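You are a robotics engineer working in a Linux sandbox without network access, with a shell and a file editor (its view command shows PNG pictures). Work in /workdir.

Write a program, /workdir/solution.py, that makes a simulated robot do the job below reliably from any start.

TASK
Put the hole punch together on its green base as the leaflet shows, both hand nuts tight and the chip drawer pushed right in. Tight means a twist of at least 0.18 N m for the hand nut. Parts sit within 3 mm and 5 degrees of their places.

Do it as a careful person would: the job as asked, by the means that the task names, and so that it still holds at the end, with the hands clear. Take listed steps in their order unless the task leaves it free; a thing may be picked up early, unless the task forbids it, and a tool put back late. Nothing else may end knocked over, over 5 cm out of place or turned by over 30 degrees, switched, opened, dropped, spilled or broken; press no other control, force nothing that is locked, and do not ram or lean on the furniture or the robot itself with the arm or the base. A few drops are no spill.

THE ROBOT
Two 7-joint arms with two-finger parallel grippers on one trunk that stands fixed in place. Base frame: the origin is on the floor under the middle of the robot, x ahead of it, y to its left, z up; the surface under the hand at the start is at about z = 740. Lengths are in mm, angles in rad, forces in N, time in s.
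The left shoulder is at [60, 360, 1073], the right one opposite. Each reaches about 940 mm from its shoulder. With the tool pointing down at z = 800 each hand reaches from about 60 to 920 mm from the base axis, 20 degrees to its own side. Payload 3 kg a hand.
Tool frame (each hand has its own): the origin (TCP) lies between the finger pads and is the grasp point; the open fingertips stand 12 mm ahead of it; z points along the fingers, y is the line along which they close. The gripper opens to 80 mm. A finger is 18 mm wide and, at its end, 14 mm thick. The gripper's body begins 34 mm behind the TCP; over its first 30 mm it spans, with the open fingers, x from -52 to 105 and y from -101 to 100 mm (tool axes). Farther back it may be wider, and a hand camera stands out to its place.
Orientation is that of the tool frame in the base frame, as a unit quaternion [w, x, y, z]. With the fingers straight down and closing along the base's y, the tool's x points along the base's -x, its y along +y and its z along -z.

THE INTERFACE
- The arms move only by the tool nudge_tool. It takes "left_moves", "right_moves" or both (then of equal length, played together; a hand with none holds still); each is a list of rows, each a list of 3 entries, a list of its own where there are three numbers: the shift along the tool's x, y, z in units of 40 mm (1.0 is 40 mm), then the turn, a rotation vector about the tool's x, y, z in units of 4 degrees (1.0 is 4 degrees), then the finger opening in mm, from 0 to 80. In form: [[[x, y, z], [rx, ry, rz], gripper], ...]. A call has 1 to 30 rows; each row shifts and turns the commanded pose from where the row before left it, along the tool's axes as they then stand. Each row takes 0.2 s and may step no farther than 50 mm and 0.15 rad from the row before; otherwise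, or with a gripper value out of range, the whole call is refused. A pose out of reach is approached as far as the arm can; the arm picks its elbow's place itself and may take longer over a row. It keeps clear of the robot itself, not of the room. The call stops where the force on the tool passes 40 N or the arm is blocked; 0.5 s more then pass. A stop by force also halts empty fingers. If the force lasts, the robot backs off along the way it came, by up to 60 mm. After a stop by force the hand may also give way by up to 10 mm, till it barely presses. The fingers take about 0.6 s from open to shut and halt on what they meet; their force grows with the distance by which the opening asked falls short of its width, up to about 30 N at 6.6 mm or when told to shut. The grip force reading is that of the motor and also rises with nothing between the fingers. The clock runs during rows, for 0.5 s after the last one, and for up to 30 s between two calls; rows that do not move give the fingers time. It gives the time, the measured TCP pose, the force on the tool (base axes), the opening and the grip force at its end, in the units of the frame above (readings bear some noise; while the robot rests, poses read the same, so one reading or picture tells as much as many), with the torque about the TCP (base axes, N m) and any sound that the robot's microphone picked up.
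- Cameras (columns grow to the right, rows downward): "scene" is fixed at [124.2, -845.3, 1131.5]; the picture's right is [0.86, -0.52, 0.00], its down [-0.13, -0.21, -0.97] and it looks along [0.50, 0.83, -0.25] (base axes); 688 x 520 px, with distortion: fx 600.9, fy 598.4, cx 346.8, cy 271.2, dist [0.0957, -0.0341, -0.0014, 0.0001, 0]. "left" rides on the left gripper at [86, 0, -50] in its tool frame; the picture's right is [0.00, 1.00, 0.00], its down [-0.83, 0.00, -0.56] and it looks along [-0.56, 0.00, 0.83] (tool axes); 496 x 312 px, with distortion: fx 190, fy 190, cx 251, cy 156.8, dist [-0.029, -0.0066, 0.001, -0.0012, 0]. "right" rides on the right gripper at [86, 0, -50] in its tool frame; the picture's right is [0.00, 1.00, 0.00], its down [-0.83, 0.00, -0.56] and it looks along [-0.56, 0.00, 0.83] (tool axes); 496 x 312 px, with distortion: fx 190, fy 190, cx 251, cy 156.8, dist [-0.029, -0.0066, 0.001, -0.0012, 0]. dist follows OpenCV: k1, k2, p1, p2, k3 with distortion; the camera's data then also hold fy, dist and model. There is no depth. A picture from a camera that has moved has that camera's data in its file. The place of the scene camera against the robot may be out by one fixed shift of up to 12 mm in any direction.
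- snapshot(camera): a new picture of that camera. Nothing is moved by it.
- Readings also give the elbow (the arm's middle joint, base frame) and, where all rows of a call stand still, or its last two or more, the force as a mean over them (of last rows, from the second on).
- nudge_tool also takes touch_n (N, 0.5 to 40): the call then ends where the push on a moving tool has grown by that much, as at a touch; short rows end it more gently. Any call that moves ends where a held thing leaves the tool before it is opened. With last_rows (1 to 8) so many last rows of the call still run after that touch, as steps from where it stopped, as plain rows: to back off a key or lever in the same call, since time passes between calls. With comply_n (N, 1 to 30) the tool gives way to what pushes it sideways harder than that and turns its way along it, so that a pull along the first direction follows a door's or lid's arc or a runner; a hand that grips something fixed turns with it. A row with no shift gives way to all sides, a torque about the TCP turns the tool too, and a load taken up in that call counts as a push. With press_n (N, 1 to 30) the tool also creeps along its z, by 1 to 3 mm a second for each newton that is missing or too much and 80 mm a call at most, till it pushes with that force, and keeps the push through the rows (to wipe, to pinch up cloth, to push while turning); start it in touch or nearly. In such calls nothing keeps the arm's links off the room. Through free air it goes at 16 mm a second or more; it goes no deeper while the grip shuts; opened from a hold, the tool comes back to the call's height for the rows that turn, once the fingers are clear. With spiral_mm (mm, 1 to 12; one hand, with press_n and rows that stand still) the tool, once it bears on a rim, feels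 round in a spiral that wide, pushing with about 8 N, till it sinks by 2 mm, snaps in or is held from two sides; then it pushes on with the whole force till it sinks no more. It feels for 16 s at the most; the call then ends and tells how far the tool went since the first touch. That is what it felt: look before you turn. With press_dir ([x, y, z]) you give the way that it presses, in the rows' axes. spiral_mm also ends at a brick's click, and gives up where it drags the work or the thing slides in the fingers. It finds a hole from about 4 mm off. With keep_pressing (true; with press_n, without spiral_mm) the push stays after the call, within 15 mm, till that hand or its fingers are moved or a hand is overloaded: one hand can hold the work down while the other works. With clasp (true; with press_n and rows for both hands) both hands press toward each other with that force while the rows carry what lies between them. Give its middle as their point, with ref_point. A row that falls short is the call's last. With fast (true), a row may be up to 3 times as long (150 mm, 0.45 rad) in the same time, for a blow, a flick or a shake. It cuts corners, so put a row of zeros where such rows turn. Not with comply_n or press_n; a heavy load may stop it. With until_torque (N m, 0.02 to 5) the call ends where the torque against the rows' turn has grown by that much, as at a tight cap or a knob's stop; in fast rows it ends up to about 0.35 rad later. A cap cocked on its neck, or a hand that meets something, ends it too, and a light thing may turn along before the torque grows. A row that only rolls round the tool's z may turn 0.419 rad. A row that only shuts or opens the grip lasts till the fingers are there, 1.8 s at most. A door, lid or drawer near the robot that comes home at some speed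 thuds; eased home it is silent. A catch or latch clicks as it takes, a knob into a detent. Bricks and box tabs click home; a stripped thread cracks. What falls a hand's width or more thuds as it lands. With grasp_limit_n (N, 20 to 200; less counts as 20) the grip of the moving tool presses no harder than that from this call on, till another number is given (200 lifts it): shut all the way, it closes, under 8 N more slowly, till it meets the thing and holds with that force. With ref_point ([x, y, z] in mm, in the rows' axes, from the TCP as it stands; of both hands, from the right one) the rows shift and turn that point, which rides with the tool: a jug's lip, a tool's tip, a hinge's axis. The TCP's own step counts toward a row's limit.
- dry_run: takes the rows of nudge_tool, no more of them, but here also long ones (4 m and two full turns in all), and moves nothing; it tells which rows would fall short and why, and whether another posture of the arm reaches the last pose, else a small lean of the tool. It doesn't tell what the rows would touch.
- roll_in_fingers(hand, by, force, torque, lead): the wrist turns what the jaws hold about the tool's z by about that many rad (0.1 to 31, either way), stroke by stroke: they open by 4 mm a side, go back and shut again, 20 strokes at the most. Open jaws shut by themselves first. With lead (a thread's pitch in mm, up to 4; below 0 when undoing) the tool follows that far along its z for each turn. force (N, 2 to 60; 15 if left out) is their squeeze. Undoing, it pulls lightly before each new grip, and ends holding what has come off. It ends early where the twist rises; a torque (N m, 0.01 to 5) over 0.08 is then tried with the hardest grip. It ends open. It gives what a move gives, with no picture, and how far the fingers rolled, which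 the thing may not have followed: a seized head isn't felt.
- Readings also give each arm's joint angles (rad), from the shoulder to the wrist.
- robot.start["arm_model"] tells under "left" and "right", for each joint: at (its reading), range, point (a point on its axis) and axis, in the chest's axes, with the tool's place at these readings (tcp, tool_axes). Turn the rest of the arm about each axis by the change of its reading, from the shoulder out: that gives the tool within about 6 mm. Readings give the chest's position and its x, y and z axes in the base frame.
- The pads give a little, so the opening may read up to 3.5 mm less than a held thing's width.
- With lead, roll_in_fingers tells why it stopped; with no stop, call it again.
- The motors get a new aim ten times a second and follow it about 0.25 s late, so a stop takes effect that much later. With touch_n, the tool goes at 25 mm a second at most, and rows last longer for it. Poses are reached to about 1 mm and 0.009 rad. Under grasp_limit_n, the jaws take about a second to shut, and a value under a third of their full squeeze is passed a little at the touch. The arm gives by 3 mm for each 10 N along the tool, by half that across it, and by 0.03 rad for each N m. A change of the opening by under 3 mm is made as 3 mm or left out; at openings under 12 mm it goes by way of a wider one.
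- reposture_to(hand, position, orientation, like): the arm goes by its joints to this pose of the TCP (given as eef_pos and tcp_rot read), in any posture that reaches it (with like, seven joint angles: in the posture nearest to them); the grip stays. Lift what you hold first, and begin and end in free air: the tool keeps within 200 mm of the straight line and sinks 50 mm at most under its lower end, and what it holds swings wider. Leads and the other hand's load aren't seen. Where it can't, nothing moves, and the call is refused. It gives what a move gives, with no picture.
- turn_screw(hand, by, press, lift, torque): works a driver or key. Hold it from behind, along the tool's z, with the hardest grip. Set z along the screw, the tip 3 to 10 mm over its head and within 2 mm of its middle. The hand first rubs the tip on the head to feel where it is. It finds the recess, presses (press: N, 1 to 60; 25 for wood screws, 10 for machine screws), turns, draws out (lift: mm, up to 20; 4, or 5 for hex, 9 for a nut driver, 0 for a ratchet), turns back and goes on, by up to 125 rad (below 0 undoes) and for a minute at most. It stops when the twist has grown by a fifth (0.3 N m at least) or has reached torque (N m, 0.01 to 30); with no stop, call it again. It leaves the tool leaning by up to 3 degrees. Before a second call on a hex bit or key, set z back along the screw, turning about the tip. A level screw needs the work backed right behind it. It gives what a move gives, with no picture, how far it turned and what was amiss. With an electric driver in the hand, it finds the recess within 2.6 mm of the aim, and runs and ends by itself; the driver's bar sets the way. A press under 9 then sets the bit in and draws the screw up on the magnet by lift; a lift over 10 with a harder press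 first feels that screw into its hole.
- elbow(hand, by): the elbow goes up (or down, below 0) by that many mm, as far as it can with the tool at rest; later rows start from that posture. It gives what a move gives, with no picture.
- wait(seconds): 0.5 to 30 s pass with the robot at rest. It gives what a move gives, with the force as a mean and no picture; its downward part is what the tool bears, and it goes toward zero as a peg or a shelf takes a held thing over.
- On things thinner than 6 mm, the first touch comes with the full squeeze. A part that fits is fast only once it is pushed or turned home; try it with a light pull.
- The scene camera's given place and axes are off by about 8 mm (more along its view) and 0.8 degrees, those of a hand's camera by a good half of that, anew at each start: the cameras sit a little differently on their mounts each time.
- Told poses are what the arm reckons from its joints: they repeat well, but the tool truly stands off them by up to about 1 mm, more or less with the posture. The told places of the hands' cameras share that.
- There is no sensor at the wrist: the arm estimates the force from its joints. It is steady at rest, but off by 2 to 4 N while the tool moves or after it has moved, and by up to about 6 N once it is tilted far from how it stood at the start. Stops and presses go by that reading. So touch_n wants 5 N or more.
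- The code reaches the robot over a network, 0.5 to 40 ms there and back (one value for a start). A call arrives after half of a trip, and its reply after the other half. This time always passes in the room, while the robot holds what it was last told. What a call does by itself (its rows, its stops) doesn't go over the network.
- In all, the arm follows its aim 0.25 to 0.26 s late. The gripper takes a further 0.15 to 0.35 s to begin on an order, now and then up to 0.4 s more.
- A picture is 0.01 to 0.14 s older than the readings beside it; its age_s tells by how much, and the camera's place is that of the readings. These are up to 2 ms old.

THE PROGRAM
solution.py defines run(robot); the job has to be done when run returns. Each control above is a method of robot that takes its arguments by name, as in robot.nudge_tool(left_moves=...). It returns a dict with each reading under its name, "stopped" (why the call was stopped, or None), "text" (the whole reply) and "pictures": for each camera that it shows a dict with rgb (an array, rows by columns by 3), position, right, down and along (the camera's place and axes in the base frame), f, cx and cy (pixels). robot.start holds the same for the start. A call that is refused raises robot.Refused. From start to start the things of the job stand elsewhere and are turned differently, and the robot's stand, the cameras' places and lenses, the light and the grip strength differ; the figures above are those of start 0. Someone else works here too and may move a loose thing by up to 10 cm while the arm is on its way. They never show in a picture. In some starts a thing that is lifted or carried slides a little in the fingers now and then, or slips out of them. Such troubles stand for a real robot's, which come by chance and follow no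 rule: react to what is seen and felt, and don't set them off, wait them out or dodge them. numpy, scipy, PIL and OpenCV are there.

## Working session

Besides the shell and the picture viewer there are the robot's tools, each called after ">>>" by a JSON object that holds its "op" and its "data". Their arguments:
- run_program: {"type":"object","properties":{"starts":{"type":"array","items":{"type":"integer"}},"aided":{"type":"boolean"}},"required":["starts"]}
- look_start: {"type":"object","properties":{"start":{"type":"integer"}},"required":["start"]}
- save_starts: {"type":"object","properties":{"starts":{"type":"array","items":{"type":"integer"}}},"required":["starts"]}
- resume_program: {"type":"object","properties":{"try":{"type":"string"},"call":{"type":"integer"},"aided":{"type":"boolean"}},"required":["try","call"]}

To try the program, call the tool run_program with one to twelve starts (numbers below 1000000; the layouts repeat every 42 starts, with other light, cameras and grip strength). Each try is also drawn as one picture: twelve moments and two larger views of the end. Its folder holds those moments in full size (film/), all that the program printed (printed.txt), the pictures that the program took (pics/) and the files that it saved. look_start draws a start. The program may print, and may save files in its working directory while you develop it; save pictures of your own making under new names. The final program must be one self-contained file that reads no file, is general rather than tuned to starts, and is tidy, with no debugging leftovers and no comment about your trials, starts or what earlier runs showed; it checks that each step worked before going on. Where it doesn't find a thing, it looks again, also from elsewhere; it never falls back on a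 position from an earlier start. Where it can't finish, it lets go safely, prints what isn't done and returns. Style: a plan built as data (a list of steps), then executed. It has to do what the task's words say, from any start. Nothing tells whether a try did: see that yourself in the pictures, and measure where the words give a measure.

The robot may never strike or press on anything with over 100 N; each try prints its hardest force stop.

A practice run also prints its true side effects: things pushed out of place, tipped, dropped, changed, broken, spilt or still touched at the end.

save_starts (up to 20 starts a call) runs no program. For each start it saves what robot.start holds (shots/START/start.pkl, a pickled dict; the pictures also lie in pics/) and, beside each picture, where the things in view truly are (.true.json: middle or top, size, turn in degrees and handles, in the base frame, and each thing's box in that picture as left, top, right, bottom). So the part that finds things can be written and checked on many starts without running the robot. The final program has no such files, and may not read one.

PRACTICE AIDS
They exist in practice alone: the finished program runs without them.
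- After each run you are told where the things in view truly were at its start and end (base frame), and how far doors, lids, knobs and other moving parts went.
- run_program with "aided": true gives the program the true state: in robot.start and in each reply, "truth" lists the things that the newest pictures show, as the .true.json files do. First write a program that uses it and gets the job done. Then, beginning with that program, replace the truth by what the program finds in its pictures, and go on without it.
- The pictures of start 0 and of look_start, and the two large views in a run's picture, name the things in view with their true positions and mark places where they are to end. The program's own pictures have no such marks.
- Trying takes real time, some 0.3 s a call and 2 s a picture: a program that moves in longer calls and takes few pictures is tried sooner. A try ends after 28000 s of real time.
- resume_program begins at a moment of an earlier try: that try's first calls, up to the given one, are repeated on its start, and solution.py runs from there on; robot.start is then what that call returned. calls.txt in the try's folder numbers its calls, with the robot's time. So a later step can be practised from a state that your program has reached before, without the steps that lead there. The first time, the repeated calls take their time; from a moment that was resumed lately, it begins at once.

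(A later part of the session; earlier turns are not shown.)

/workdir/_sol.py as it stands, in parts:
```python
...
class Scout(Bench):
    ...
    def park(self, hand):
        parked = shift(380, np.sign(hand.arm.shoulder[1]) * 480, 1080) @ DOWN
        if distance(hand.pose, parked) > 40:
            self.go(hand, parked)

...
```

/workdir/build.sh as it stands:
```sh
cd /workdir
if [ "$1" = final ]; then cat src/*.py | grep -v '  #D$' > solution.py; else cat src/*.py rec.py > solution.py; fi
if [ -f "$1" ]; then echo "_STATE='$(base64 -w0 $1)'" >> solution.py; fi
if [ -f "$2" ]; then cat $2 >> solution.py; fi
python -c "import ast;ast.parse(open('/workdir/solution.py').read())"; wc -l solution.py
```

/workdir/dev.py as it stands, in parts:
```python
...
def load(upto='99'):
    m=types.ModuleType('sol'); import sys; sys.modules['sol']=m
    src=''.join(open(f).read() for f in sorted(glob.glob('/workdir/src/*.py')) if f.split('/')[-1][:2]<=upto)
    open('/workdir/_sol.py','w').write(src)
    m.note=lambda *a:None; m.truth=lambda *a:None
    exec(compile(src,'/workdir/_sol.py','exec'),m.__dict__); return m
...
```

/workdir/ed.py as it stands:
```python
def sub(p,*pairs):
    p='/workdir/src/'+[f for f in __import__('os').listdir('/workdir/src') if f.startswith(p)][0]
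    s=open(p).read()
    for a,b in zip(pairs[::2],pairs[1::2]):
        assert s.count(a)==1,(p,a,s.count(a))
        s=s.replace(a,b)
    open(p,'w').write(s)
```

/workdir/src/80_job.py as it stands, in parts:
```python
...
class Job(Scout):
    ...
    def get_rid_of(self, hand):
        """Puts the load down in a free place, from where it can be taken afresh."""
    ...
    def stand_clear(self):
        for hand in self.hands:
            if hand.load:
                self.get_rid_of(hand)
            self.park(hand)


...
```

```bash
cd /workdir && cat src/80_job.py
```

```text
# ---------------------------------------------------------------- the work

HOVER = 42.0
TOUCH = 8.0
STANDOFF = 4.0
FEELING_GIVE = 1.2
THREAD_PITCH = 1.25
FREE_QUARTER_TURNS = 22
TIGHT_TORQUES = [0.35] * 8 + [0.29] * 4 + [0.24] * 4


class Job(Scout):
    """Carries out the steps of the plan."""

    def sight(self, thing, way):
        """Brings the hand over a thing. Gives the thing as it lies now, or None if it isn't about there."""
        hand, sure, self.just_seen = way.take.hand, thing in self.just_seen, []
        hand.opening = way.take.opening
        if not self.travel(hand, shift(z=HOVER) @ way.take.tool, way.take.joints):
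            hand.misses.append(way.take.tool)
            return None
        views = [hand.look()]
        seen = self.refit(way.thing, views, self.without(thing))
        if seen and np.linalg.norm(seen.middle - thing.middle) < 5:
            return squared(seen)
        return way.thing if sure or self.shown(thing, views) < 0.3 else None

    def take(self, thing, way):
        """Grips a thing, which becomes the hand's load if that works."""
        hand, hold, seen = way.take.hand, way.hold, self.sight(thing, way)
        if not seen:
            return self.look_afresh(thing)
        tool = seen.pose @ hold.tool
        if distance(tool, way.take.tool) > 1 and not stances([hand], shift(z=0.5) @ tool[None], hold.width, Relief(self.without(thing))):
            note("  no longer clear")  #D
            return self.replace(thing, seen)
        hand.follow([shift(z=24) @ tool] * 2)
        hand.follow([shift(z=height) @ tool for height in (22, 15, 8, 3, 0, 0)], touch_n=TOUCH)
        note("  at grip", hand.pose[:3, 3] - tool[:3, 3], hand.stopped[:20])  #D
        if distance(hand.pose, tool) < 2.5:
            slip = apply(inverse(tool), hand.pose[:3, 3]) * [1, 0, 1]
            hand.grip(0)
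            note("  width", hand.width, hand.force)  #D
            if hold.width - 5 < hand.width < hold.width + 4 or hold.use == "lift" and hand.width > 2:
                hand.load = Thing(thing.kind, shift(*-slip) @ inverse(hold.tool))
                return self.replace(thing, None)
            hand.grip(way.take.opening)
        hand.misses.append(tool)
        hand.rise(HOVER)
        return self.look_afresh(thing)

    def in_hand(self, load, view):
        """The load as the view shows it between the fingers. How far off it is, a small one shows poorly."""
        now = Thing(load.kind, view.tool @ load.pose)
        others, grip = neighbours(now, self.things), view.tool @ shift(z=6)
        ray = placed(swing(Z, now.middle - view.camera[:3, 3]), grip[:3, 3])
        near = fit(now, [view], others, (1.2, 1.2, 0.2, 0.3, 0.3, 1.5), (6, 3, 2), ray)
        seen = likelier(near, fit(now, [view], others, (2, 0.5, 2, 1, 5, 1), (12, 8, 5, 3, 2), grip))
        note("  in hand %.2f" % seen.support, "" if seen is near else "FREE(%.2f)" % near.support, (inverse(view.tool) @ seen.pose)[:3, 3] - load.pose[:3, 3], turn_vector(inverse(view.tool) @ seen.pose @ inverse(load.pose)))  #D
        return Thing(load.kind, inverse(view.tool) @ seen.pose) if seen.support > LEAST_SUPPORT else load

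    def correction(self, kind, view, point, *blockers):
        """How the part of the punch that the view shows near a point stands off its known place."""
        known = next(thing for thing in (self.base, *self.seated) if thing.kind is kind)
        others = neighbours(known, self.things) + list(blockers)
        seen = fit(known, [view], others, (0.8, 0.8, 0.4, 0.1, 0.1, 0.3), (4, 2), shift(*point))
        note("  correction %.2f" % seen.support, apply(seen.pose @ inverse(known.pose), point) - point)  #D
        return seen.pose @ inverse(known.pose) if seen.support > LEAST_SUPPORT else np.eye(4)

    def line_up(self, hand, goal, step):
        """Brings the load to the goal."""
        load, kind, aim = hand.load, hand.load.kind, goal
        marks = np.array([0 * Z] if kind.round else [hole.pose[:3, 3] for hole in kind.holes] or kind.solids[0].corners)
        for attempt in range(6):
            if not hand.load:
                break
            if step.by_sight and attempt < 2:
                view = hand.look()
                hand.load = self.in_hand(load, view)
                aim = self.correction(step.on, view, goal[:3, 3], Thing(kind, view.tool @ hand.load.pose)) @ goal
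            now = hand.pose @ hand.load.pose
            if kind.round:
                aim = placed(swing(now[:3, 2], aim[:3, 2]) @ now, aim[:3, 3])
            errors = apply(aim, marks) - apply(now, marks)
            note("  off", errors[np.linalg.norm(errors, axis=1).argmax()], "%.1f" % angle_between(now[:3, 2], aim[:3, 2]))  #D
            if np.hypot(*errors.T[:2]).max() < step.play * (1 + attempt / 6) and np.abs(errors[:, 2]).max() < 1 \
                    and angle_between(now[:3, 2], aim[:3, 2]) < 2.5:
                break
            hand.ease(aim @ inverse(hand.load.pose))

    def push_in(self, hand, step, depth):
        """Pushes the load straight in, and feels for the hole if it stops on its rim; tells whether it got in."""
        inward, start = self.base.pose[:3, :3] @ step.way, hand.pose
        rim, doubt = STANDOFF + step.rim, 2.3 + step.reserve
        hand.follow([shift(*inward * way_in) @ start for way_in in (2, 4, 6, *np.arange(depth, 6.5, -4)[::-1], depth)], touch_n=step.force)
        gone = (hand.pose[:3, 3] - start[:3, 3]) @ inward
        note("  insert", "%.1f of %.1f" % (gone, depth), hand.pose[:3, 3] - start[:3, 3], hand.force, hand.stopped[30:90])  #D
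        if hand.load and abs(gone - rim) < doubt and inward[2]:
            hand.feel_in(inward)
            gone = (hand.pose[:3, 3] - start[:3, 3]) @ inward - FEELING_GIVE
            note("  feel", "%.1f" % gone, hand.pose[:3, 3] - start[:3, 3], hand.force, hand.stopped[30:90])  #D
        if gone > max(rim + doubt, depth - 3.5):
            return True
        hand.slide(shift(*inward * ((start[:3, 3] - hand.pose[:3, 3]) @ inward)) @ hand.pose, 5)
        return False

    def insert(self, hand, way):
        """Brings the load into its seat; tells whether it got in."""
        step = FITTING[way.thing.kind]
        depth = STANDOFF + step.mouth + step.reserve - (way.give.tool[2, 3] - (way.goal @ way.hold.tool)[2, 3])
        before = shift(*self.base.pose[:3, :3] @ step.way * -(step.mouth + STANDOFF)) @ way.goal
        if not self.travel(hand, before @ inverse(hand.load.pose), way.give.joints):
            return False
        for _ in range(step.tries):
            if hand.load:
                self.line_up(hand, before, step)
            if hand.load: truth(hand, step.kind, hand.pose @ hand.load.pose, way.goal)  #D
            if hand.load and self.push_in(hand, step, depth):
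                return True
        return False

    def drag(self, hand, way):
        x, y, climb = (way.goal - way.thing.pose)[:3, 3]
        hand.rise(2 + climb)
        hand.slide(shift(x, y) @ hand.pose, 8, touch_n=2 * TOUCH)
        return hand.rise(-2)

    def put_down(self, hand, stance):
        arrived = self.travel(hand, shift(z=22) @ stance.tool, stance.joints)
        if arrived:
            hand.follow([shift(z=height) @ stance.tool for height in (15, 8, 3, 0, 0)], touch_n=TOUCH)
        return arrived

    def move(self, thing, way, fits):
        """Takes a thing to its seat or to another place, and sees where it ends."""
        note("MOVE", thing.kind.name, "fit" if fits else way.hold.use, way.take.hand.side, thing.middle, "->", way.goal[:3, 3], "w", way.hold.width, way.take.opening, way.give.opening, "cost %.0f %.0f %.0f" % (way.hold.cost, way.take.cost, way.give.cost))  #D
        hand = way.take.hand
        self.take(thing, way)
        if not hand.load:
            return
        if way.hold.use == "drag":
            done = self.drag(hand, way)
        else:
            done = hand.rise(HOVER) and hand.load and (self.insert(hand, way) if fits else self.put_down(hand, way.give))
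        if not hand.load:
            hand.rise(HOVER)
            self.look_around(hand.pose[:3, 3])
        elif done:
            self.let_go(hand, way.give.opening, way.goal if fits else None)
        else:
            hand.misses.append(way.give.tool)
            self.get_rid_of(hand)
        if fits:
            self.check_row()

    def get_rid_of(self, hand):
        """Puts the load down in a free place, from where it can be taken afresh."""
        note("get rid")  #D
        relief, kind, hold = Relief(self.things), hand.load.kind, Hold(inverse(hand.load.pose), hand.width, 0, "lift")
        hand.rise(15)
        for tilt, first in itertools.product(kind.lies[:2], (0, 60, 120)):
            places = free_places(kind, tilt, self.base, relief)[first:first + 60]
            stance = len(places) and stances([hand], letting_go(places, kind, hold), hold.width, relief).get(hand)
            if not hand.load or stance and self.put_down(hand, stance):
                break
        if hand.load:
            self.let_go(hand, min(hold.width + 14, 80), None)
        else:
            self.look_around(hand.pose[:3, 3])

    def let_go(self, hand, opening, seat):
        """Opens, draws back and looks where the load has ended."""
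        left, hand.load = Thing(hand.load.kind, hand.pose @ hand.load.pose), None
        hand.grip(opening)
        hand.rise(HOVER)
        views = [hand.look()]
        if seat is not None and self.sits(left.kind, seat, views, self.things):
            self.enter_seated(None, left.kind, seat)
        elif seat is not None:
            self.things.append(Thing(left.kind, seat))
            self.look_around(left.middle, FRONT + AROUND)
        elif seen := self.refit(left, views, self.things, (4, 4, 3, 4, 4, 8)):
            self.things.append(seen)
        else:
            self.things.append(left)
            self.look_afresh(left)
        truth(hand, left.kind, self.things[-1].pose, None)  #D

    def fit(self, step):
        """Fills the step's seats, after any earlier seats that have come free again."""
        dead_ends = 0
        for _ in range(8 + 5 * len(step.seats)):
            for kind in kinds_before(step.kind):
                if self.free_seats(FITTING[kind]):
                    self.fit(FITTING[kind])
            dump_state(self, self.number)  #D
            if not self.free_seats(step):
                return
            if self.strays():
                self.look_around(self.strays()[0].middle, FRONT + AROUND)
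            if all(map(self.doubted, self.loose(step.kind))):
                self.look_for(step.kind)
            choice = self.free_seats(step) and self.loose(step.kind) and self.next_move(step)
            if choice:
                self.move(*choice)
            elif self.free_seats(step):
                dead_ends += 1 if self.loose(step.kind) else 2
                if dead_ends > 4:
                    raise Unfinished(f"no {step.kind.name} was found in a place where it can be taken")
                for part in dict.fromkeys(self.strays() + self.loose(step.kind)):
                    self.look_for_a_way(part, afresh=dead_ends > 1)
        raise Unfinished(f"a {step.kind.name} would not go in")

    def make_room(self, _step):
        for kind in (NUT, SPRING, PIN, BAR, DRAWER):
            for _ in range(2 * STOCK[kind]):
                choice = next(((part, way) for part in self.loose(kind) if (way := self.early_move(part))), None)
                if choice is None:
                    break
                self.move(*choice, fits=False)

    def tighten(self, step):
        for seat in self.seats(step):
            nut = min((thing for thing in self.seated if thing.kind is NUT), key=lambda nut: distance(nut.pose, seat))
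            if not any(self.screw_down(nut, seat) for _ in range(2)):
                raise Unfinished("a hand nut would not go tight")
            self.enter_seated(nut, NUT, seat)

    def screw_down(self, nut, seat):
        """Turns a nut by quarter turns across the row, where the fingers clear the posts; tells whether it is tight.

        It is tight once it has stood the torque twice running. Weak fingers slip first, so later strokes ask for less.
        """
        strokes = np.array([[seat @ shift(z=19) @ spin(Z, middle + side) @ DOWN for side in (45, 30, 0, -45)] for middle in (0, 180)])
        options = []
        for hand, stroke in itertools.product(self.hands, strokes):
            joints, slack = hand.arm.postures(stroke)
            merit = slack.min().clip(max=0.45) - np.linalg.norm(hand.arm.shoulder - seat[:3, 3]) / 2000
            options.append((merit - (np.ptp(joints[:, 6]) > 2), hand, stroke, joints))
        _, hand, stroke, joints = max(options, key=lambda option: option[0])
        hand.opening = 42.0
        if not self.travel(hand, shift(z=30) @ stroke[2], joints[2]):
            return False
        wide, narrow, across, _ = self.correction(BASE, hand.look(), seat[:3, 3]) @ stroke
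        hand.slide(across, 8, touch_n=2 * TOUCH)
        for _ in range(FREE_QUARTER_TURNS):
            hand.roll_to(wide)
            hand.follow([wide, *(wide @ spin(Z, angle) for angle in range(0, 91, 15))], [hand.opening] + [0] * 7)
            note("  stroke", hand.width, hand.force, hand.torque[2], hand.stopped[:40])  #D
        held = 0
        for torque in TIGHT_TORQUES:
            hand.roll_to(narrow)
            hand.follow([narrow] * 2)
            held = held + 1 if hand.twist(65, torque, THREAD_PITCH) else 0
            note("  twist", held, "%.0f" % wrapped(heading(narrow) - heading(hand.pose)), hand.stopped[:60])  #D
            if held == 2:
                break
        hand.roll_to(across)
        hand.rise(HOVER)
        down = held == 2 and self.sits(NUT, seat, [hand.look()], self.without(nut), 0.04)
        return down or held == 2 and self.sits(NUT, seat, self.look_from(hand, seat[:3, 3], AROUND), self.without(nut), 0.04)

    def push_home(self, step):
        """Pushes on the end of the drawer's handle with shut fingers, harder if the drawer stays short."""
        seat = self.seats(step)[0]
        drawer = next(thing for thing in self.seated if thing.kind is DRAWER)
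        inward = seat[:3, 1]
        ends = np.array([seat @ shift(0, -58, 15) @ spin(X, 10) @ spin(Z, yaw) @ DOWN for yaw in (90, 270)])
        options = stances(self.hands, ends, 2, Relief(self.without(drawer)))
        hand = min(options, key=lambda hand: options[hand].cost, default=self.nearest_hand(seat[:3, 3]))
        end = options[hand].tool if options else ends[0]
        note("push", options and options[hand].cost)  #D
        for force in (15, 25, 38):
            hand.opening = 0.0
            if self.travel(hand, shift(*-inward * 42) @ end):
                hand.slide(shift(*inward * force / 3) @ end, 4, touch_n=force)
            short = (end[:3, 3] - hand.pose[:3, 3]) @ inward
            note("  pushed", short, hand.force, hand.stopped[:30])  #D
            hand.slide(shift(*-inward * 30) @ hand.pose, 15)
            hand.opening = 80.0
            hand.rise(HOVER)
            seen = fit(Thing(DRAWER, seat), [hand.look()], self.without(drawer), (2, 2, 0.5, 0.3, 0.3, 1))
            note("  drawer", seen.support, seen.pose[:3, 3] - seat[:3, 3])  #D
            truth(hand, DRAWER, seat, seat)  #D
            if short < 1.5 and seen.support > LEAST_SUPPORT and distance(seen.pose, seat) < 2.5:
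                return self.enter_seated(drawer, DRAWER, seat)
        raise Unfinished("the chip drawer stays short of its place")

    def stand_clear(self):
        for hand in self.hands:
            if hand.load:
                self.get_rid_of(hand)
            self.park(hand)


def run(robot):
    job = Job([Hand(robot, side) for side in SIDES])
    first = load_state(job)  #D
    for number, step in enumerate(PLAN):
        if number < first: continue  #D
        job.number = number  #D
        try:
            dump_state(job, number)  #D
            note("STEP", step.words)  #D
            getattr(job, step.action)(step)
        except Exception as trouble:
            note("UNFINISHED", trouble, _tb.format_exc())  #D
            print(f"Not done, because {trouble}:", "; ".join(step.words for step in PLAN[number:]))
            break
    job.stand_clear()
```

```bash
cd /workdir && cp -r src src_bak15 && python - <<'E'
from ed import sub
sub('80', '''            break
    job.stand_clear()
''', '''            break
    for hand in job.hands:
        try:
            job.stand_clear(hand)
        except Exception as trouble:
            print(f"Not done, because {trouble}: take the {hand.side} hand clear")
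''')
sub('80', '''    def stand_clear(self):
        for hand in self.hands:
            if hand.load:
                self.get_rid_of(hand)
            self.park(hand)
''', '''    def stand_clear(self, hand):
        if hand.load:
            self.get_rid_of(hand)
        self.park(hand)
''')
E
tail -32 src/80_job.py; sh build.sh
```

```text
            seen = fit(Thing(DRAWER, seat), [hand.look()], self.without(drawer), (2, 2, 0.5, 0.3, 0.3, 1))
            note("  drawer", seen.support, seen.pose[:3, 3] - seat[:3, 3])  #D
            truth(hand, DRAWER, seat, seat)  #D
            if short < 1.5 and seen.support > LEAST_SUPPORT and distance(seen.pose, seat) < 2.5:
                return self.enter_seated(drawer, DRAWER, seat)
        raise Unfinished("the chip drawer stays short of its place")

    def stand_clear(self, hand):
        if hand.load:
            self.get_rid_of(hand)
        self.park(hand)


def run(robot):
    job = Job([Hand(robot, side) for side in SIDES])
    first = load_state(job)  #D
    for number, step in enumerate(PLAN):
        if number < first: continue  #D
        job.number = number  #D
        try:
            dump_state(job, number)  #D
            note("STEP", step.words)  #D
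            getattr(job, step.action)(step)
        except Exception as trouble:
            note("UNFINISHED", trouble, _tb.format_exc())  #D
            print(f"Not done, because {trouble}:", "; ".join(step.words for step in PLAN[number:]))
            break
    for hand in job.hands:
        try:
            job.stand_clear(hand)
        except Exception as trouble:
            print(f"Not done, because {trouble}: take the {hand.side} hand clear")
2108 solution.py
```

>>> {"op": "run_program", "data": {"starts": [183,203,204,205,206,207,208,209,222,238], "aided": false}}

```text
start 183: the program ran to its end; ended at 987 s after 458 calls; force stops 0; side effects: none; picture: runs/053_start183/film.png
truly, at the start (base frame, mm): die plate middle [706.0, 284.0, 751.0], turned 8.0 degrees; guide block middle [605.0, 402.0, 779.0], turned -2.0 degrees; brass spacer middle [623.0, -151.0, 758.0], turned -94.0 degrees; brass spacer middle [667.0, -155.0, 758.0], turned -94.0 degrees; return spring middle [650.0, 217.0, 753.0], turned 108.0 degrees; punch pin middle [542.0, -20.0, 745.0], turned 177.0 degrees; return spring middle [528.0, 36.0, 753.0], turned -128.0 degrees; punch pin middle [833.0, 162.0, 745.0], turned 174.0 degrees; return spring middle [600.0, 97.0, 753.0], turned 135.0 degrees; punch pin middle [425.0, -222.0, 745.0], turned -140.0 degrees; return spring middle [828.0, -30.0, 753.0], turned 174.0 degrees; punch pin middle [552.0, -141.0, 745.0], turned -114.0 degrees; press bar middle [765.0, 150.0, 759.0], turned -91.0 degrees; chip drawer middle [508.0, -333.0, 748.0], turned -12.0 degrees; hand nut middle [821.0, -244.0, 748.0], turned -3.0 degrees; hand nut middle [758.0, -161.0, 756.0], turned -94.0 degrees
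truly, at the end (base frame, mm): die plate middle [680.0, 100.0, 771.0], turned -90.0 degrees; guide block middle [681.0, 100.0, 814.0], turned -90.0 degrees; brass spacer middle [692.0, 22.0, 776.0], turned -51.0 degrees; return spring middle [671.0, 148.0, 806.0], turned -23.0 degrees; punch pin middle [670.0, 148.0, 803.0], turned -15.0 degrees; return spring middle [671.0, 117.0, 806.0], turned -39.0 degrees; punch pin middle [670.0, 85.0, 803.0], turned 13.0 degrees; return spring middle [671.0, 84.0, 806.0], turned 128.0 degrees; punch pin middle [671.0, 116.0, 803.0], turned 167.0 degrees; return spring middle [671.0, 52.0, 806.0], turned -139.0 degrees; punch pin middle [670.0, 52.0, 803.0], turned 151.0 degrees; press bar middle [677.0, 100.0, 847.0], turned -90.0 degrees; chip drawer middle [658.0, 100.0, 750.0], turned -90.0 degrees; hand nut middle [692.0, 178.0, 805.0], turned 2.0 degrees; hand nut middle [692.0, 22.0, 805.0], turned -112.0 degrees; brass letter middle [585.0, 495.0, 760.0], turned -90.0 degrees

start 203: the program ran to its end; ended at 1021 s after 458 calls; force stops 0; side effects: none; picture: runs/053_start203/film.png
truly, at the start (base frame, mm): die plate middle [523.0, 136.0, 751.0], turned -14.0 degrees; guide block middle [741.0, 213.0, 775.0], turned -2.0 degrees; brass spacer middle [564.0, -311.0, 758.0], turned -90.0 degrees; brass spacer middle [608.0, -311.0, 758.0], turned -90.0 degrees; return spring middle [750.0, -225.0, 753.0], turned -146.0 degrees; punch pin middle [733.0, 83.0, 745.0], turned 17.0 degrees; return spring middle [750.0, -167.0, 753.0], turned -62.0 degrees; punch pin middle [643.0, -383.0, 745.0], turned 1.0 degrees; return spring middle [552.0, 60.0, 753.0], turned -16.0 degrees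; punch pin middle [447.0, -69.0, 745.0], turned -50.0 degrees; return spring middle [505.0, -367.0, 753.0], turned -53.0 degrees; punch pin middle [491.0, 25.0, 745.0], turned -9.0 degrees; press bar middle [727.0, -59.0, 759.0], turned -92.0 degrees; chip drawer middle [540.0, -472.0, 748.0], turned -170.0 degrees; hand nut middle [739.0, -416.0, 748.0], turned 104.0 degrees; hand nut middle [765.0, -324.0, 748.0], turned 157.0 degrees
truly, at the end (base frame, mm): die plate middle [630.0, -50.0, 771.0], turned -90.0 degrees; guide block middle [630.0, -50.0, 814.0], turned -90.0 degrees; return spring middle [620.0, -3.0, 806.0], turned -56.0 degrees; punch pin middle [620.0, -67.0, 803.0], turned -13.0 degrees; return spring middle [619.0, -67.0, 806.0], turned -83.0 degrees; punch pin middle [619.0, -34.0, 803.0], turned -163.0 degrees; return spring middle [620.0, -34.0, 806.0], turned -22.0 degrees; punch pin middle [620.0, -3.0, 803.0], turned 15.0 degrees; return spring middle [620.0, -98.0, 806.0], turned -19.0 degrees; punch pin middle [620.0, -99.0, 803.0], turned 108.0 degrees; press bar middle [627.0, -50.0, 847.0], turned -90.0 degrees; chip drawer middle [608.0, -50.0, 750.0], turned -90.0 degrees; hand nut middle [642.0, -128.0, 805.0], turned 124.0 degrees; hand nut middle [642.0, 28.0, 805.0], turned -146.0 degrees; brass letter middle [535.0, 405.0, 760.0], turned -88.0 degrees; brass letter middle [535.0, 345.0, 760.0], turned -90.0 degrees

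start 204: the program ran to its end; ended at 1089 s after 485 calls; force stops 0; side effects: none; picture: runs/053_start204/film.png
truly, at the start (base frame, mm): die plate middle [577.0, 232.0, 751.0], turned -6.0 degrees; guide block middle [690.0, 345.0, 775.0], turned 160.0 degrees; brass spacer middle [644.0, -196.0, 758.0], turned -95.0 degrees; brass spacer middle [688.0, -199.0, 758.0], turned -95.0 degrees; return spring middle [548.0, 140.0, 753.0], turned -175.0 degrees; punch pin middle [528.0, -210.0, 745.0], turned 147.0 degrees; return spring middle [601.0, -46.0, 753.0], turned -6.0 degrees; punch pin middle [585.0, -92.0, 745.0], turned 128.0 degrees; return spring middle [805.0, 36.0, 753.0], turned 21.0 degrees; punch pin middle [663.0, -231.0, 749.0], turned 46.0 degrees; return spring middle [622.0, 136.0, 753.0], turned -48.0 degrees; punch pin middle [708.0, -141.0, 753.0], turned 66.0 degrees; press bar middle [547.0, 43.0, 759.0], turned 110.0 degrees; chip drawer middle [681.0, -364.0, 748.0], turned 32.0 degrees; hand nut middle [732.0, -203.0, 756.0], turned -95.0 degrees; hand nut middle [803.0, -217.0, 754.0], turned -15.0 degrees
truly, at the end (base frame, mm): die plate middle [680.0, 50.0, 771.0], turned -90.0 degrees; guide block middle [681.0, 50.0, 814.0], turned -90.0 degrees; return spring middle [671.0, 65.0, 806.0], turned 173.0 degrees; punch pin middle [670.0, 65.0, 803.0], turned 119.0 degrees; return spring middle [671.0, 34.0, 806.0], turned 115.0 degrees; punch pin middle [671.0, 97.0, 803.0], turned 45.0 degrees; return spring middle [670.0, 97.0, 806.0], turned 154.0 degrees; punch pin middle [670.0, 34.0, 803.0], turned -70.0 degrees; return spring middle [671.0, 2.0, 806.0], turned 28.0 degrees; punch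 pin middle [671.0, 2.0, 803.0], turned -166.0 degrees; press bar middle [678.0, 50.0, 847.0], turned -90.0 degrees; chip drawer middle [658.0, 50.0, 750.0], turned -90.0 degrees; hand nut middle [692.0, -28.0, 805.0], turned -98.0 degrees; hand nut middle [692.0, 128.0, 805.0], turned 75.0 degrees; brass letter middle [585.0, 505.0, 760.0], turned -88.0 degrees; brass letter middle [585.0, 445.0, 760.0], turned -90.0 degrees

start 205: the program ran to its end; ended at 1185 s after 523 calls; force stops 0; side effects: none; picture: runs/053_start205/film.png
truly, at the start (base frame, mm): die plate middle [611.0, 209.0, 751.0], turned -2.0 degrees; guide block middle [647.0, 334.0, 781.0], turned 11.0 degrees; brass spacer middle [500.0, -190.0, 758.0], turned -90.0 degrees; brass spacer middle [544.0, -190.0, 758.0], turned -90.0 degrees; return spring middle [672.0, -374.0, 753.0], turned -108.0 degrees; punch pin middle [394.0, -142.0, 745.0], turned -112.0 degrees; return spring middle [555.0, -441.0, 753.0], turned -144.0 degrees; punch pin middle [705.0, -188.0, 745.0], turned 148.0 degrees; return spring middle [735.0, -87.0, 753.0], turned 13.0 degrees; punch pin middle [571.0, -339.0, 745.0], turned -86.0 degrees; return spring middle [443.0, 5.0, 753.0], turned -75.0 degrees; punch pin middle [496.0, 120.0, 745.0], turned -155.0 degrees; press bar middle [680.0, 13.0, 759.0], turned 98.0 degrees; chip drawer middle [411.0, -312.0, 748.0], turned 23.0 degrees; hand nut middle [588.0, -190.0, 756.0], turned -90.0 degrees; hand nut middle [635.0, -190.0, 756.0], turned -90.0 degrees
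truly, at the end (base frame, mm): die plate middle [580.0, 50.0, 771.0], turned -90.0 degrees; guide block middle [580.0, 50.0, 814.0], turned -90.0 degrees; brass spacer middle [592.0, -28.0, 776.0], turned -84.0 degrees; return spring middle [570.0, 2.0, 806.0], turned -56.0 degrees; punch pin middle [570.0, 66.0, 803.0], turned 150.0 degrees; return spring middle [570.0, 99.0, 806.0], turned -22.0 degrees; punch pin middle [570.0, 34.0, 803.0], turned 36.0 degrees; return spring middle [570.0, 34.0, 806.0], turned -136.0 degrees; punch pin middle [570.0, 2.0, 803.0], turned -63.0 degrees; return spring middle [570.0, 66.0, 806.0], turned -91.0 degrees; punch pin middle [570.0, 99.0, 803.0], turned 10.0 degrees; press bar middle [577.0, 50.0, 847.0], turned -90.0 degrees; chip drawer middle [558.0, 50.0, 750.0], turned -90.0 degrees; hand nut middle [592.0, 128.0, 805.0], turned -92.0 degrees; hand nut middle [592.0, -28.0, 805.0], turned -99.0 degrees; brass letter middle [485.0, 505.0, 760.0], turned -88.0 degrees

start 206: the program ran to its end; ended at 1172 s after 533 calls; force stops 0; side effects: none; picture: runs/053_start206/film.png
truly, at the start (base frame, mm): die plate middle [533.0, 315.0, 751.0], turned 28.0 degrees; guide block middle [497.0, 382.0, 783.0], turned 28.0 degrees; brass spacer middle [492.0, -175.0, 758.0], turned -87.0 degrees; brass spacer middle [536.0, -172.0, 758.0], turned -87.0 degrees; return spring middle [720.0, 115.0, 753.0], turned 70.0 degrees; punch pin middle [648.0, 185.0, 745.0], turned 65.0 degrees; return spring middle [537.0, -373.0, 753.0], turned 67.0 degrees; punch pin middle [470.0, 190.0, 745.0], turned 61.0 degrees; return spring middle [652.0, 49.0, 753.0], turned 168.0 degrees; punch pin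 middle [597.0, -25.0, 745.0], turned 69.0 degrees; return spring middle [482.0, -237.0, 753.0], turned 139.0 degrees; punch pin middle [723.0, -224.0, 745.0], turned 36.0 degrees; press bar middle [427.0, 87.0, 759.0], turned 142.0 degrees; chip drawer middle [579.0, -265.0, 748.0], turned 0.0 degrees; hand nut middle [654.0, -161.0, 753.0], turned -37.0 degrees; hand nut middle [709.0, 19.0, 748.0], turned 125.0 degrees
truly, at the end (base frame, mm): die plate middle [580.0, 100.0, 771.0], turned -90.0 degrees; guide block middle [580.0, 99.0, 814.0], turned -90.0 degrees; brass spacer middle [592.0, 21.0, 776.0], turned -69.0 degrees; return spring middle [570.0, 84.0, 806.0], turned 89.0 degrees; punch pin middle [571.0, 147.0, 803.0], turned 30.0 degrees; return spring middle [571.0, 115.0, 806.0], turned 156.0 degrees; punch pin middle [570.0, 52.0, 803.0], turned -88.0 degrees; return spring middle [570.0, 52.0, 806.0], turned -119.0 degrees; punch pin middle [570.0, 116.0, 803.0], turned 166.0 degrees; return spring middle [570.0, 147.0, 806.0], turned 7.0 degrees; punch pin middle [570.0, 83.0, 803.0], turned 8.0 degrees; press bar middle [577.0, 99.0, 847.0], turned -90.0 degrees; chip drawer middle [558.0, 100.0, 750.0], turned -90.0 degrees; hand nut middle [592.0, 178.0, 805.0], turned -52.0 degrees; hand nut middle [592.0, 22.0, 805.0], turned 50.0 degrees; brass letter middle [485.0, 495.0, 760.0], turned -90.0 degrees

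start 207: the program ran to its end; ended at 1155 s after 517 calls; force stops 0; side effects: none; picture: runs/053_start207/film.png
truly, at the start (base frame, mm): die plate middle [584.0, 305.0, 751.0], turned -15.0 degrees; guide block middle [604.0, 378.0, 783.0], turned -15.0 degrees; brass spacer middle [514.0, -161.0, 758.0], turned -90.0 degrees; brass spacer middle [558.0, -161.0, 758.0], turned -90.0 degrees; return spring middle [712.0, 33.0, 753.0], turned 91.0 degrees; punch pin middle [733.0, -207.0, 745.0], turned -98.0 degrees; return spring middle [740.0, -157.0, 753.0], turned 51.0 degrees; punch pin middle [639.0, -3.0, 745.0], turned 16.0 degrees; return spring middle [452.0, 28.0, 753.0], turned -164.0 degrees; punch pin middle [450.0, -208.0, 745.0], turned -47.0 degrees; return spring middle [671.0, 218.0, 753.0], turned 140.0 degrees; punch pin middle [646.0, 22.0, 745.0], turned 15.0 degrees; press bar middle [671.0, 124.0, 759.0], turned -89.0 degrees; chip drawer middle [603.0, -314.0, 748.0], turned -23.0 degrees; hand nut middle [621.0, -111.0, 756.0], turned 170.0 degrees; hand nut middle [695.0, -60.0, 748.0], turned -116.0 degrees
truly, at the end (base frame, mm): die plate middle [580.0, 101.0, 771.0], turned -90.0 degrees; guide block middle [580.0, 99.0, 814.0], turned -90.0 degrees; return spring middle [570.0, 83.0, 806.0], turned 68.0 degrees; punch pin middle [570.0, 116.0, 803.0], turned 151.0 degrees; return spring middle [570.0, 52.0, 806.0], turned -68.0 degrees; punch pin middle [570.0, 83.0, 803.0], turned 16.0 degrees; return spring middle [570.0, 147.0, 806.0], turned -170.0 degrees; punch pin middle [570.0, 147.0, 803.0], turned -2.0 degrees; return spring middle [571.0, 116.0, 806.0], turned 125.0 degrees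; punch pin middle [570.0, 52.0, 803.0], turned -164.0 degrees; press bar middle [577.0, 99.0, 847.0], turned -90.0 degrees; chip drawer middle [558.0, 99.0, 750.0], turned -90.0 degrees; hand nut middle [592.0, 178.0, 805.0], turned -170.0 degrees; hand nut middle [592.0, 22.0, 805.0], turned 173.0 degrees; brass letter middle [485.0, 495.0, 760.0], turned -90.0 degrees; brass letter middle [485.0, 555.0, 760.0], turned -88.0 degrees

start 208: the program ran to its end; ended at 1113 s after 484 calls; force stops 0; side effects: none; picture: runs/053_start208/film.png
truly, at the start (base frame, mm): die plate middle [737.0, 249.0, 751.0], turned -16.0 degrees; guide block middle [630.0, 416.0, 775.0], turned -2.0 degrees; brass spacer middle [614.0, -161.0, 758.0], turned -90.0 degrees; brass spacer middle [658.0, -161.0, 758.0], turned -90.0 degrees; return spring middle [506.0, 1.0, 753.0], turned 132.0 degrees; punch pin middle [596.0, 107.0, 745.0], turned -167.0 degrees; return spring middle [844.0, -22.0, 753.0], turned -23.0 degrees; punch pin middle [586.0, 262.0, 745.0], turned 144.0 degrees; return spring middle [475.0, -41.0, 753.0], turned 152.0 degrees; punch pin middle [679.0, -206.0, 749.0], turned 156.0 degrees; return spring middle [596.0, -228.0, 753.0], turned -20.0 degrees; punch pin middle [486.0, -193.0, 745.0], turned 146.0 degrees; press bar middle [789.0, 82.0, 759.0], turned 126.0 degrees; chip drawer middle [797.0, -266.0, 748.0], turned -16.0 degrees; hand nut middle [702.0, -161.0, 756.0], turned -90.0 degrees; hand nut middle [834.0, -167.0, 748.0], turned -79.0 degrees
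truly, at the end (base frame, mm): die plate middle [680.0, 100.0, 771.0], turned -90.0 degrees; guide block middle [680.0, 99.0, 814.0], turned -90.0 degrees; brass spacer middle [692.0, 178.0, 776.0], turned -85.0 degrees; return spring middle [671.0, 115.0, 806.0], turned 160.0 degrees; punch pin middle [670.0, 51.0, 803.0], turned 180.0 degrees; return spring middle [670.0, 148.0, 806.0], turned -66.0 degrees; punch pin middle [670.0, 83.0, 803.0], turned -3.0 degrees; return spring middle [671.0, 84.0, 806.0], turned 157.0 degrees; punch pin middle [671.0, 148.0, 804.0], turned -59.0 degrees; return spring middle [670.0, 52.0, 806.0], turned -139.0 degrees; punch pin middle [671.0, 116.0, 804.0], turned 120.0 degrees; press bar middle [677.0, 99.0, 847.0], turned -90.0 degrees; chip drawer middle [658.0, 100.0, 750.0], turned -90.0 degrees; hand nut middle [692.0, 22.0, 805.0], turned -20.0 degrees; hand nut middle [692.0, 178.0, 805.0], turned -78.0 degrees; brass letter middle [585.0, 495.0, 760.0], turned -90.0 degrees

start 209: the program ran to its end; ended at 1214 s after 551 calls; force stops 1, the hardest at 40 N; side effects: none; picture: runs/053_start209/film.png
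truly, at the start (base frame, mm): die plate middle [616.0, 257.0, 751.0], turned 7.0 degrees; guide block middle [552.0, 380.0, 780.0], turned 158.0 degrees; brass spacer middle [613.0, -142.0, 758.0], turned -96.0 degrees; brass spacer middle [656.0, -146.0, 758.0], turned -96.0 degrees; return spring middle [557.0, -74.0, 753.0], turned -125.0 degrees; punch pin middle [757.0, -400.0, 745.0], turned 171.0 degrees; return spring middle [731.0, 26.0, 753.0], turned 61.0 degrees; punch pin middle [576.0, 125.0, 745.0], turned -162.0 degrees; return spring middle [517.0, 125.0, 753.0], turned 98.0 degrees; punch pin middle [814.0, -11.0, 745.0], turned 26.0 degrees; return spring middle [587.0, 182.0, 753.0], turned 158.0 degrees; punch pin middle [733.0, 151.0, 745.0], turned 6.0 degrees; press bar middle [782.0, 113.0, 759.0], turned -94.0 degrees; chip drawer middle [635.0, -247.0, 748.0], turned -2.0 degrees; hand nut middle [700.0, -151.0, 756.0], turned -96.0 degrees; hand nut middle [821.0, -74.0, 748.0], turned -179.0 degrees
truly, at the end (base frame, mm): die plate middle [680.0, 100.0, 771.0], turned -90.0 degrees; guide block middle [680.0, 100.0, 814.0], turned -90.0 degrees; return spring middle [670.0, 148.0, 806.0], turned 37.0 degrees; punch pin middle [670.0, 116.0, 803.0], turned 150.0 degrees; return spring middle [670.0, 116.0, 806.0], turned 98.0 degrees; punch pin middle [670.0, 83.0, 803.0], turned 15.0 degrees; return spring middle [670.0, 52.0, 806.0], turned 117.0 degrees; punch pin middle [670.0, 52.0, 803.0], turned 149.0 degrees; return spring middle [670.0, 84.0, 806.0], turned 114.0 degrees; punch pin middle [670.0, 148.0, 803.0], turned 13.0 degrees; press bar middle [677.0, 100.0, 847.0], turned -90.0 degrees; chip drawer middle [658.0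, 100.0, 750.0], turned -90.0 degrees; hand nut middle [692.0, 22.0, 805.0], turned -109.0 degrees; hand nut middle [692.0, 178.0, 805.0], turned -165.0 degrees; brass letter middle [585.0, 495.0, 760.0], turned -90.0 degrees; brass letter middle [638.0, 495.0, 760.0], turned 2.0 degrees

start 222: the program ran to its end; ended at 1328 s after 573 calls; force stops 0; side effects: none; picture: runs/053_start222/film.png
truly, at the start (base frame, mm): die plate middle [734.0, 186.0, 751.0], turned 6.0 degrees; guide block middle [792.0, 278.0, 782.0], turned 167.0 degrees; brass spacer middle [591.0, -268.0, 758.0], turned -86.0 degrees; brass spacer middle [635.0, -265.0, 758.0], turned -86.0 degrees; return spring middle [781.0, -192.0, 753.0], turned 88.0 degrees; punch pin middle [620.0, 90.0, 745.0], turned -31.0 degrees; return spring middle [521.0, -139.0, 753.0], turned 29.0 degrees; punch pin middle [671.0, 131.0, 745.0], turned 66.0 degrees; return spring middle [831.0, -138.0, 753.0], turned 93.0 degrees; punch pin middle [588.0, 0.0, 745.0], turned -16.0 degrees; return spring middle [735.0, 29.0, 753.0], turned -15.0 degrees; punch pin middle [558.0, -66.0, 745.0], turned -6.0 degrees; press bar middle [814.0, 12.0, 759.0], turned -87.0 degrees; chip drawer middle [646.0, -401.0, 748.0], turned 76.0 degrees; hand nut middle [719.0, -261.0, 756.0], turned 41.0 degrees; hand nut middle [874.0, -297.0, 748.0], turned 101.0 degrees
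truly, at the end (base frame, mm): die plate middle [680.0, 0.0, 771.0], turned -90.0 degrees; guide block middle [680.0, 0.0, 814.0], turned -90.0 degrees; brass spacer middle [692.0, 78.0, 776.0], turned -69.0 degrees; return spring middle [670.0, 16.0, 806.0], turned 154.0 degrees; punch pin middle [670.0, -47.0, 803.0], turned -165.0 degrees; return spring middle [670.0, -48.0, 806.0], turned 74.0 degrees; punch pin middle [670.0, 16.0, 803.0], turned -29.0 degrees; return spring middle [669.0, 49.0, 806.0], turned -172.0 degrees; punch pin middle [670.0, -16.0, 803.0], turned 1.0 degrees; return spring middle [670.0, -16.0, 806.0], turned -61.0 degrees; punch pin middle [669.0, 48.0, 803.0], turned -14.0 degrees; press bar middle [677.0, 0.0, 847.0], turned -90.0 degrees; chip drawer middle [658.0, 0.0, 750.0], turned -90.0 degrees; hand nut middle [692.0, -78.0, 805.0], turned 28.0 degrees; hand nut middle [692.0, 78.0, 805.0], turned -156.0 degrees; brass letter middle [585.0, 455.0, 760.0], turned -88.0 degrees

start 238: the program ran to its end; ended at 1197 s after 531 calls; force stops 0; side effects: none; picture: runs/053_start238/film.png
truly, at the start (base frame, mm): die plate middle [574.0, 252.0, 751.0], turned 1.0 degrees; guide block middle [521.0, 333.0, 783.0], turned 7.0 degrees; brass spacer middle [562.0, -220.0, 758.0], turned -89.0 degrees; brass spacer middle [606.0, -219.0, 758.0], turned -89.0 degrees; return spring middle [666.0, -72.0, 753.0], turned 11.0 degrees; punch pin middle [467.0, -221.0, 745.0], turned 8.0 degrees; return spring middle [528.0, 20.0, 753.0], turned 64.0 degrees; punch pin middle [514.0, -34.0, 745.0], turned -143.0 degrees; return spring middle [422.0, 0.0, 753.0], turned -64.0 degrees; punch pin middle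 [548.0, -87.0, 745.0], turned 91.0 degrees; return spring middle [573.0, 45.0, 753.0], turned 111.0 degrees; punch pin middle [705.0, -39.0, 745.0], turned -88.0 degrees; press bar middle [736.0, 180.0, 759.0], turned -115.0 degrees; chip drawer middle [609.0, -373.0, 748.0], turned -73.0 degrees; hand nut middle [650.0, -218.0, 756.0], turned -89.0 degrees; hand nut middle [738.0, -293.0, 748.0], turned 163.0 degrees
truly, at the end (base frame, mm): die plate middle [630.0, 50.0, 771.0], turned -90.0 degrees; guide block middle [630.0, 50.0, 814.0], turned -90.0 degrees; brass spacer middle [642.0, -28.0, 776.0], turned -60.0 degrees; return spring middle [620.0, 97.0, 806.0], turned 53.0 degrees; punch pin middle [620.0, 66.0, 803.0], turned 162.0 degrees; return spring middle [620.0, 34.0, 806.0], turned 34.0 degrees; punch pin middle [620.0, 34.0, 803.0], turned 15.0 degrees; return spring middle [620.0, 66.0, 806.0], turned -35.0 degrees; punch pin middle [620.0, 97.0, 803.0], turned -165.0 degrees; return spring middle [620.0, 2.0, 806.0], turned 86.0 degrees; punch pin middle [620.0, 2.0, 804.0], turned 165.0 degrees; press bar middle [626.0, 49.0, 847.0], turned -90.0 degrees; chip drawer middle [608.0, 49.0, 750.0], turned -90.0 degrees; hand nut middle [642.0, 128.0, 805.0], turned -147.0 degrees; hand nut middle [642.0, -28.0, 805.0], turned 173.0 degrees; brass letter middle [535.0, 505.0, 760.0], turned -88.0 degrees
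```

```bash
cd /workdir && for r in runs/053_*; do echo "== $r: printed: $(cat $r/printed.txt | head -c 200)"; grep -E "LOST|UNFINISHED|get rid|REFUSED|SOUND|look_for" $r/notes.txt | cut -c1-150; done; python - <<'E'
import pickle
L=pickle.load(open('/workdir/runs/053_start209/log.pkl','rb'))
for i,(n,k,r) in enumerate(L):
    s=r.get('stopped')
    if s and 'touch' not in s[:60] and n=='nudge_tool' and 'spiral_mm' not in k: print(i,n,{a:b for a,b in k.items() if 'moves' not in a},s[:200])
E
```

```text
== runs/053_start183: printed: 
== runs/053_start203: printed: 
== runs/053_start204: printed: 
== runs/053_start205: printed: 
97 LOST pin [ 427.5 -132.6  785.5] 0.0 stopped in row 10 (right hand): the held thing left the tool; the commanded pose
== runs/053_start206: printed: 
365 get rid
== runs/053_start207: printed: 
== runs/053_start208: printed: 
== runs/053_start209: printed: 
126 LOST pin [742.3 132.4 805.1] 0.0 
394 get rid
522 get rid
== runs/053_start222: printed: 
389 LOST pin [414.6  41.4 799.6] 0.0 stopped in row 3 (left hand): the held thing left the tool; the commanded pose i
407 get rid
512 LOST chip drawer [ 674.6 -398.3  866.7] 0.0 stopped in row 5 (right hand): the held thing left the tool; the commanded pose 
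527 SOUND heard: thud
527 LOST chip drawer [ 687.2 -334.   892.5] 0.0 stopped in row 10 (right hand): the held thing left the tool; the commanded pose
542 LOST chip drawer [ 699.6 -369.   798.8] 0.0 stopped in row 3 (right hand): the held thing left the tool; the commanded pose 
== runs/053_start238: printed: 
125 nudge_tool {} stopped in row 1 (left hand): the force on the tool passed its limit at 40 N (the readings are from after the stop); the commanded pose is now the measured one
148 nudge_tool {'touch_n': 8.0} stopped in row 6 (left hand): the force on the tool changed by as much as was asked; the commanded pose now lies on the row's line, as far along as the tool got
172 nudge_tool {'touch_n': 8.0} stopped in row 5 (right hand): the force on the tool changed by as much as was asked; the commanded pose now lies on the row's line, as far along as the tool got
186 nudge_tool {'touch_n': 8.0} stopped in row 5 (right hand): the force on the tool changed by as much as was asked; the commanded pose now lies on the row's line, as far along as the tool got
521 nudge_tool {'touch_n': 14} stopped in row 7 (right hand): the force on the tool changed by as much as was asked; the commanded pose now lies on the row's line, as far along as the tool got
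```

```bash
cd /workdir && cat nt.sh; sh nt.sh runs/053_start209 112 145 "xxxx" | cut -c1-220; echo; sh nt.sh runs/053_start222 500 575 "xxxx" | cut -c1-200
```

```text
# nt.sh RUN from to [grep -v pattern]
awk -v a=$2 -v b=$3 '$1>=a && $1<=b' runs/$1/notes.txt | grep -vE "stroke|reposture${4:+|$4}" | sed 's/array//g; s/  */ /g' | cut -c1-150
awk: fatal: cannot open file `runs/runs/053_start209/notes.txt' for reading: No such file or directory
awk: fatal: cannot open file `runs/runs/053_start222/notes.txt' for reading: No such file or directory
```

```bash
cd /workdir && sh nt.sh 053_start209 112 145 "xxxx" | cut -c1-220; echo; sh nt.sh 053_start222 500 575 "xxxx" | cut -c1-200
```

```text
113 at grip [-0.2 -0.6 0.4] 
114 width 12.6 [ 0.7 -1.6 3. ]
120 refit pin 0.38 [429.5 50.1 745.3] [-0.5 0.3 0.1] tilt 84
120 MOVE pin lift left [732.9 151.2 745.3] -> [579.1 24.9 742.7] w 11 23.0 23.0 cost 6 0 0
122 refit pin 0.05 [732.8 151.4 745.3] [-0.1 0.2 0. ] tilt 84
124 at grip [ 0.4 -0.5 0.9] 
125 width 7.7 [ 1.3 -0.3 0.6]
126 LOST pin [742.3 132.4 805.1] 0.0 
127 look_around [742.8 132.6 847.2]
133 refit press bar 0.22 [782.3 113.5 759. ] [0.3 0.2 0.2] tilt 0
133 refit spring 0.37 [587.3 181.7 753. ] [ 0.3 -0.1 0. ] tilt 0
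133 found pin 1 (0, 8) (([733., 154., 745.]), 0.34)
133 MOVE pin lift left [733.4 154.1 745.3] -> [579.1 24.9 742.7] w 9 21.0 21.0 cost 4 1 0
135 refit pin 0.00 [733.4 154.1 745.3] [ 0. -0. 0.] tilt 84
137 at grip [-0.2 -0.1 -0.1] 
138 width 7.8 [1. 0.6 1. ]
144 refit pin 0.24 [556. 26.8 745.3] [ 1.5 2.2 -0.7] tilt 84
144 STEP set the guide block on the spacers
144 MOVE guide block fit left [551.7 380.5 780.1] -> [679.6 99.9 779. ] w 44 56.0 56.0 cost 0 0 4

500 insert 24.9 of 25.0 [ 0.2 -0.2 -24.9] [ 0.7 0.7 -0.6] 
503 sits press bar 0.28 [677.1 0.5 845.7] [ 0.6 0.7 -1.3] tilt 0
503 STEP start the chip drawer in its slot
503 MOVE chip drawer fit right [ 646.3 -401. 747.8] -> [627.8 -0.2 742.1] w 24 36.0 36.0 cost 0 0 1
507 refit chip drawer 0.34 [ 645.1 -400.5 748. ] [-1.1 0.5 0.2] tilt 0
509 at grip [-0.6 -0.3 -0.2] 
510 width 23.5 [-0.1 0. -0.1]
512 LOST chip drawer [ 674.6 -398.3 866.7] 0.0 stopped in row 5 (right hand): the held thing left the tool; the commanded pose 
512 travel False stopped in row 5 (right hand): the held thing left the tool; the commanded pose is now the measured one [ 674.6 -398.3 866.7] [551.3 
513 look_around [ 674.1 -397.5 908.3]
519 sits chip drawer 0.00 [628.3 -0.2 750.2] [0. 0. 0.1] tilt 0
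519 stuck chip drawer 0.00 [628.3 -0.2 750.1] tilt 0
519 found chip drawer 1 (0, 8) (([ 695., -427., 748.]), 0.56)
519 MOVE chip drawer fit right [ 695.3 -426.8 748.1] -> [627.8 -0.2 742.1] w 24 36.0 36.0 cost 0 0 1
522 refit chip drawer 0.35 [ 694.4 -426.7 748. ] [-0.9 0.1 -0.1] tilt 0
524 at grip [-0.4 0.1 -0. ] 
525 width 23.5 [-1.2 1.8 -0.1]
527 SOUND heard: thud
527 LOST chip drawer [ 687.2 -334. 892.5] 0.0 stopped in row 10 (right hand): the held thing left the tool; the commanded pose
527 travel False stopped in row 10 (right hand): the held thing left the tool; the commanded pose is now the measured one [ 687.2 -334. 892.5] [551.2 
528 look_around [ 687.1 -333.9 934.2]
534 sits chip drawer 0.00 [628.3 -0.2 750.1] [ 0. -0. -0.] tilt 0
534 stuck chip drawer 0.00 [628.3 -0.2 750.1] tilt 0
534 found chip drawer 1 (0, 8) (([ 673., -349., 752.]), 0.58)
534 MOVE chip drawer fit right [ 673.1 -349. 751.9] -> [627.8 -0.2 742.1] w 24 36.0 36.0 cost 0 0 1
538 refit chip drawer 0.45 [ 672.7 -348.3 751.8] [-0.4 0.7 -0.1] tilt 3
540 at grip [-0.1 -0.1 -0.1] 
541 width 23.5 [-1.3 1.3 0.9]
542 LOST chip drawer [ 699.6 -369. 798.8] 0.0 stopped in row 3 (right hand): the held thing left the tool; the commanded pose 
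543 look_around [ 699.4 -369.1 840.1]
549 sits chip drawer 0.00 [628.3 -0.2 750.1] [-0. -0. -0.] tilt 0
549 stuck chip drawer 0.00 [628.3 -0.2 750.1] tilt 0
549 found chip drawer 1 (0, 8) (([ 679., -351., 752.]), 0.6)
549 MOVE chip drawer fit right [ 679.1 -350.7 751.7] -> [627.8 -0.2 742.1] w 24 36.0 36.0 cost 0 0 1
552 refit chip drawer 0.46 [ 678.1 -349.7 751.6] [-1. 1. -0.1] tilt 4
554 at grip [-0.2 0.2 -0.7] 
555 width 23.5 [-0.1 1. 0.5]
558 off [-0.6 -0.5 1.3] 0.2
559 off [-0.9 0.3 -0. ] 0.1
560 off [ 0.3 -0.5 -0.2] 0.1
561 insert 43.2 of 44.0 [43.2 -1. -0.2] [-0.2 0.9 0.6] 
564 sits chip drawer 0.39 [627.3 -0.3 749.4] [-1. -0.1 -0.7] tilt 3
564 STEP push the chip drawer right in
564 push 0.03771953086784819
569 pushed -0.1330604406681289 [-11.7 0.2 -1.5] 
572 drawer 0.5408908812622923 [-0.4 -0.4 -0.1]
573 END real 1247 s, in calls 918 s
```

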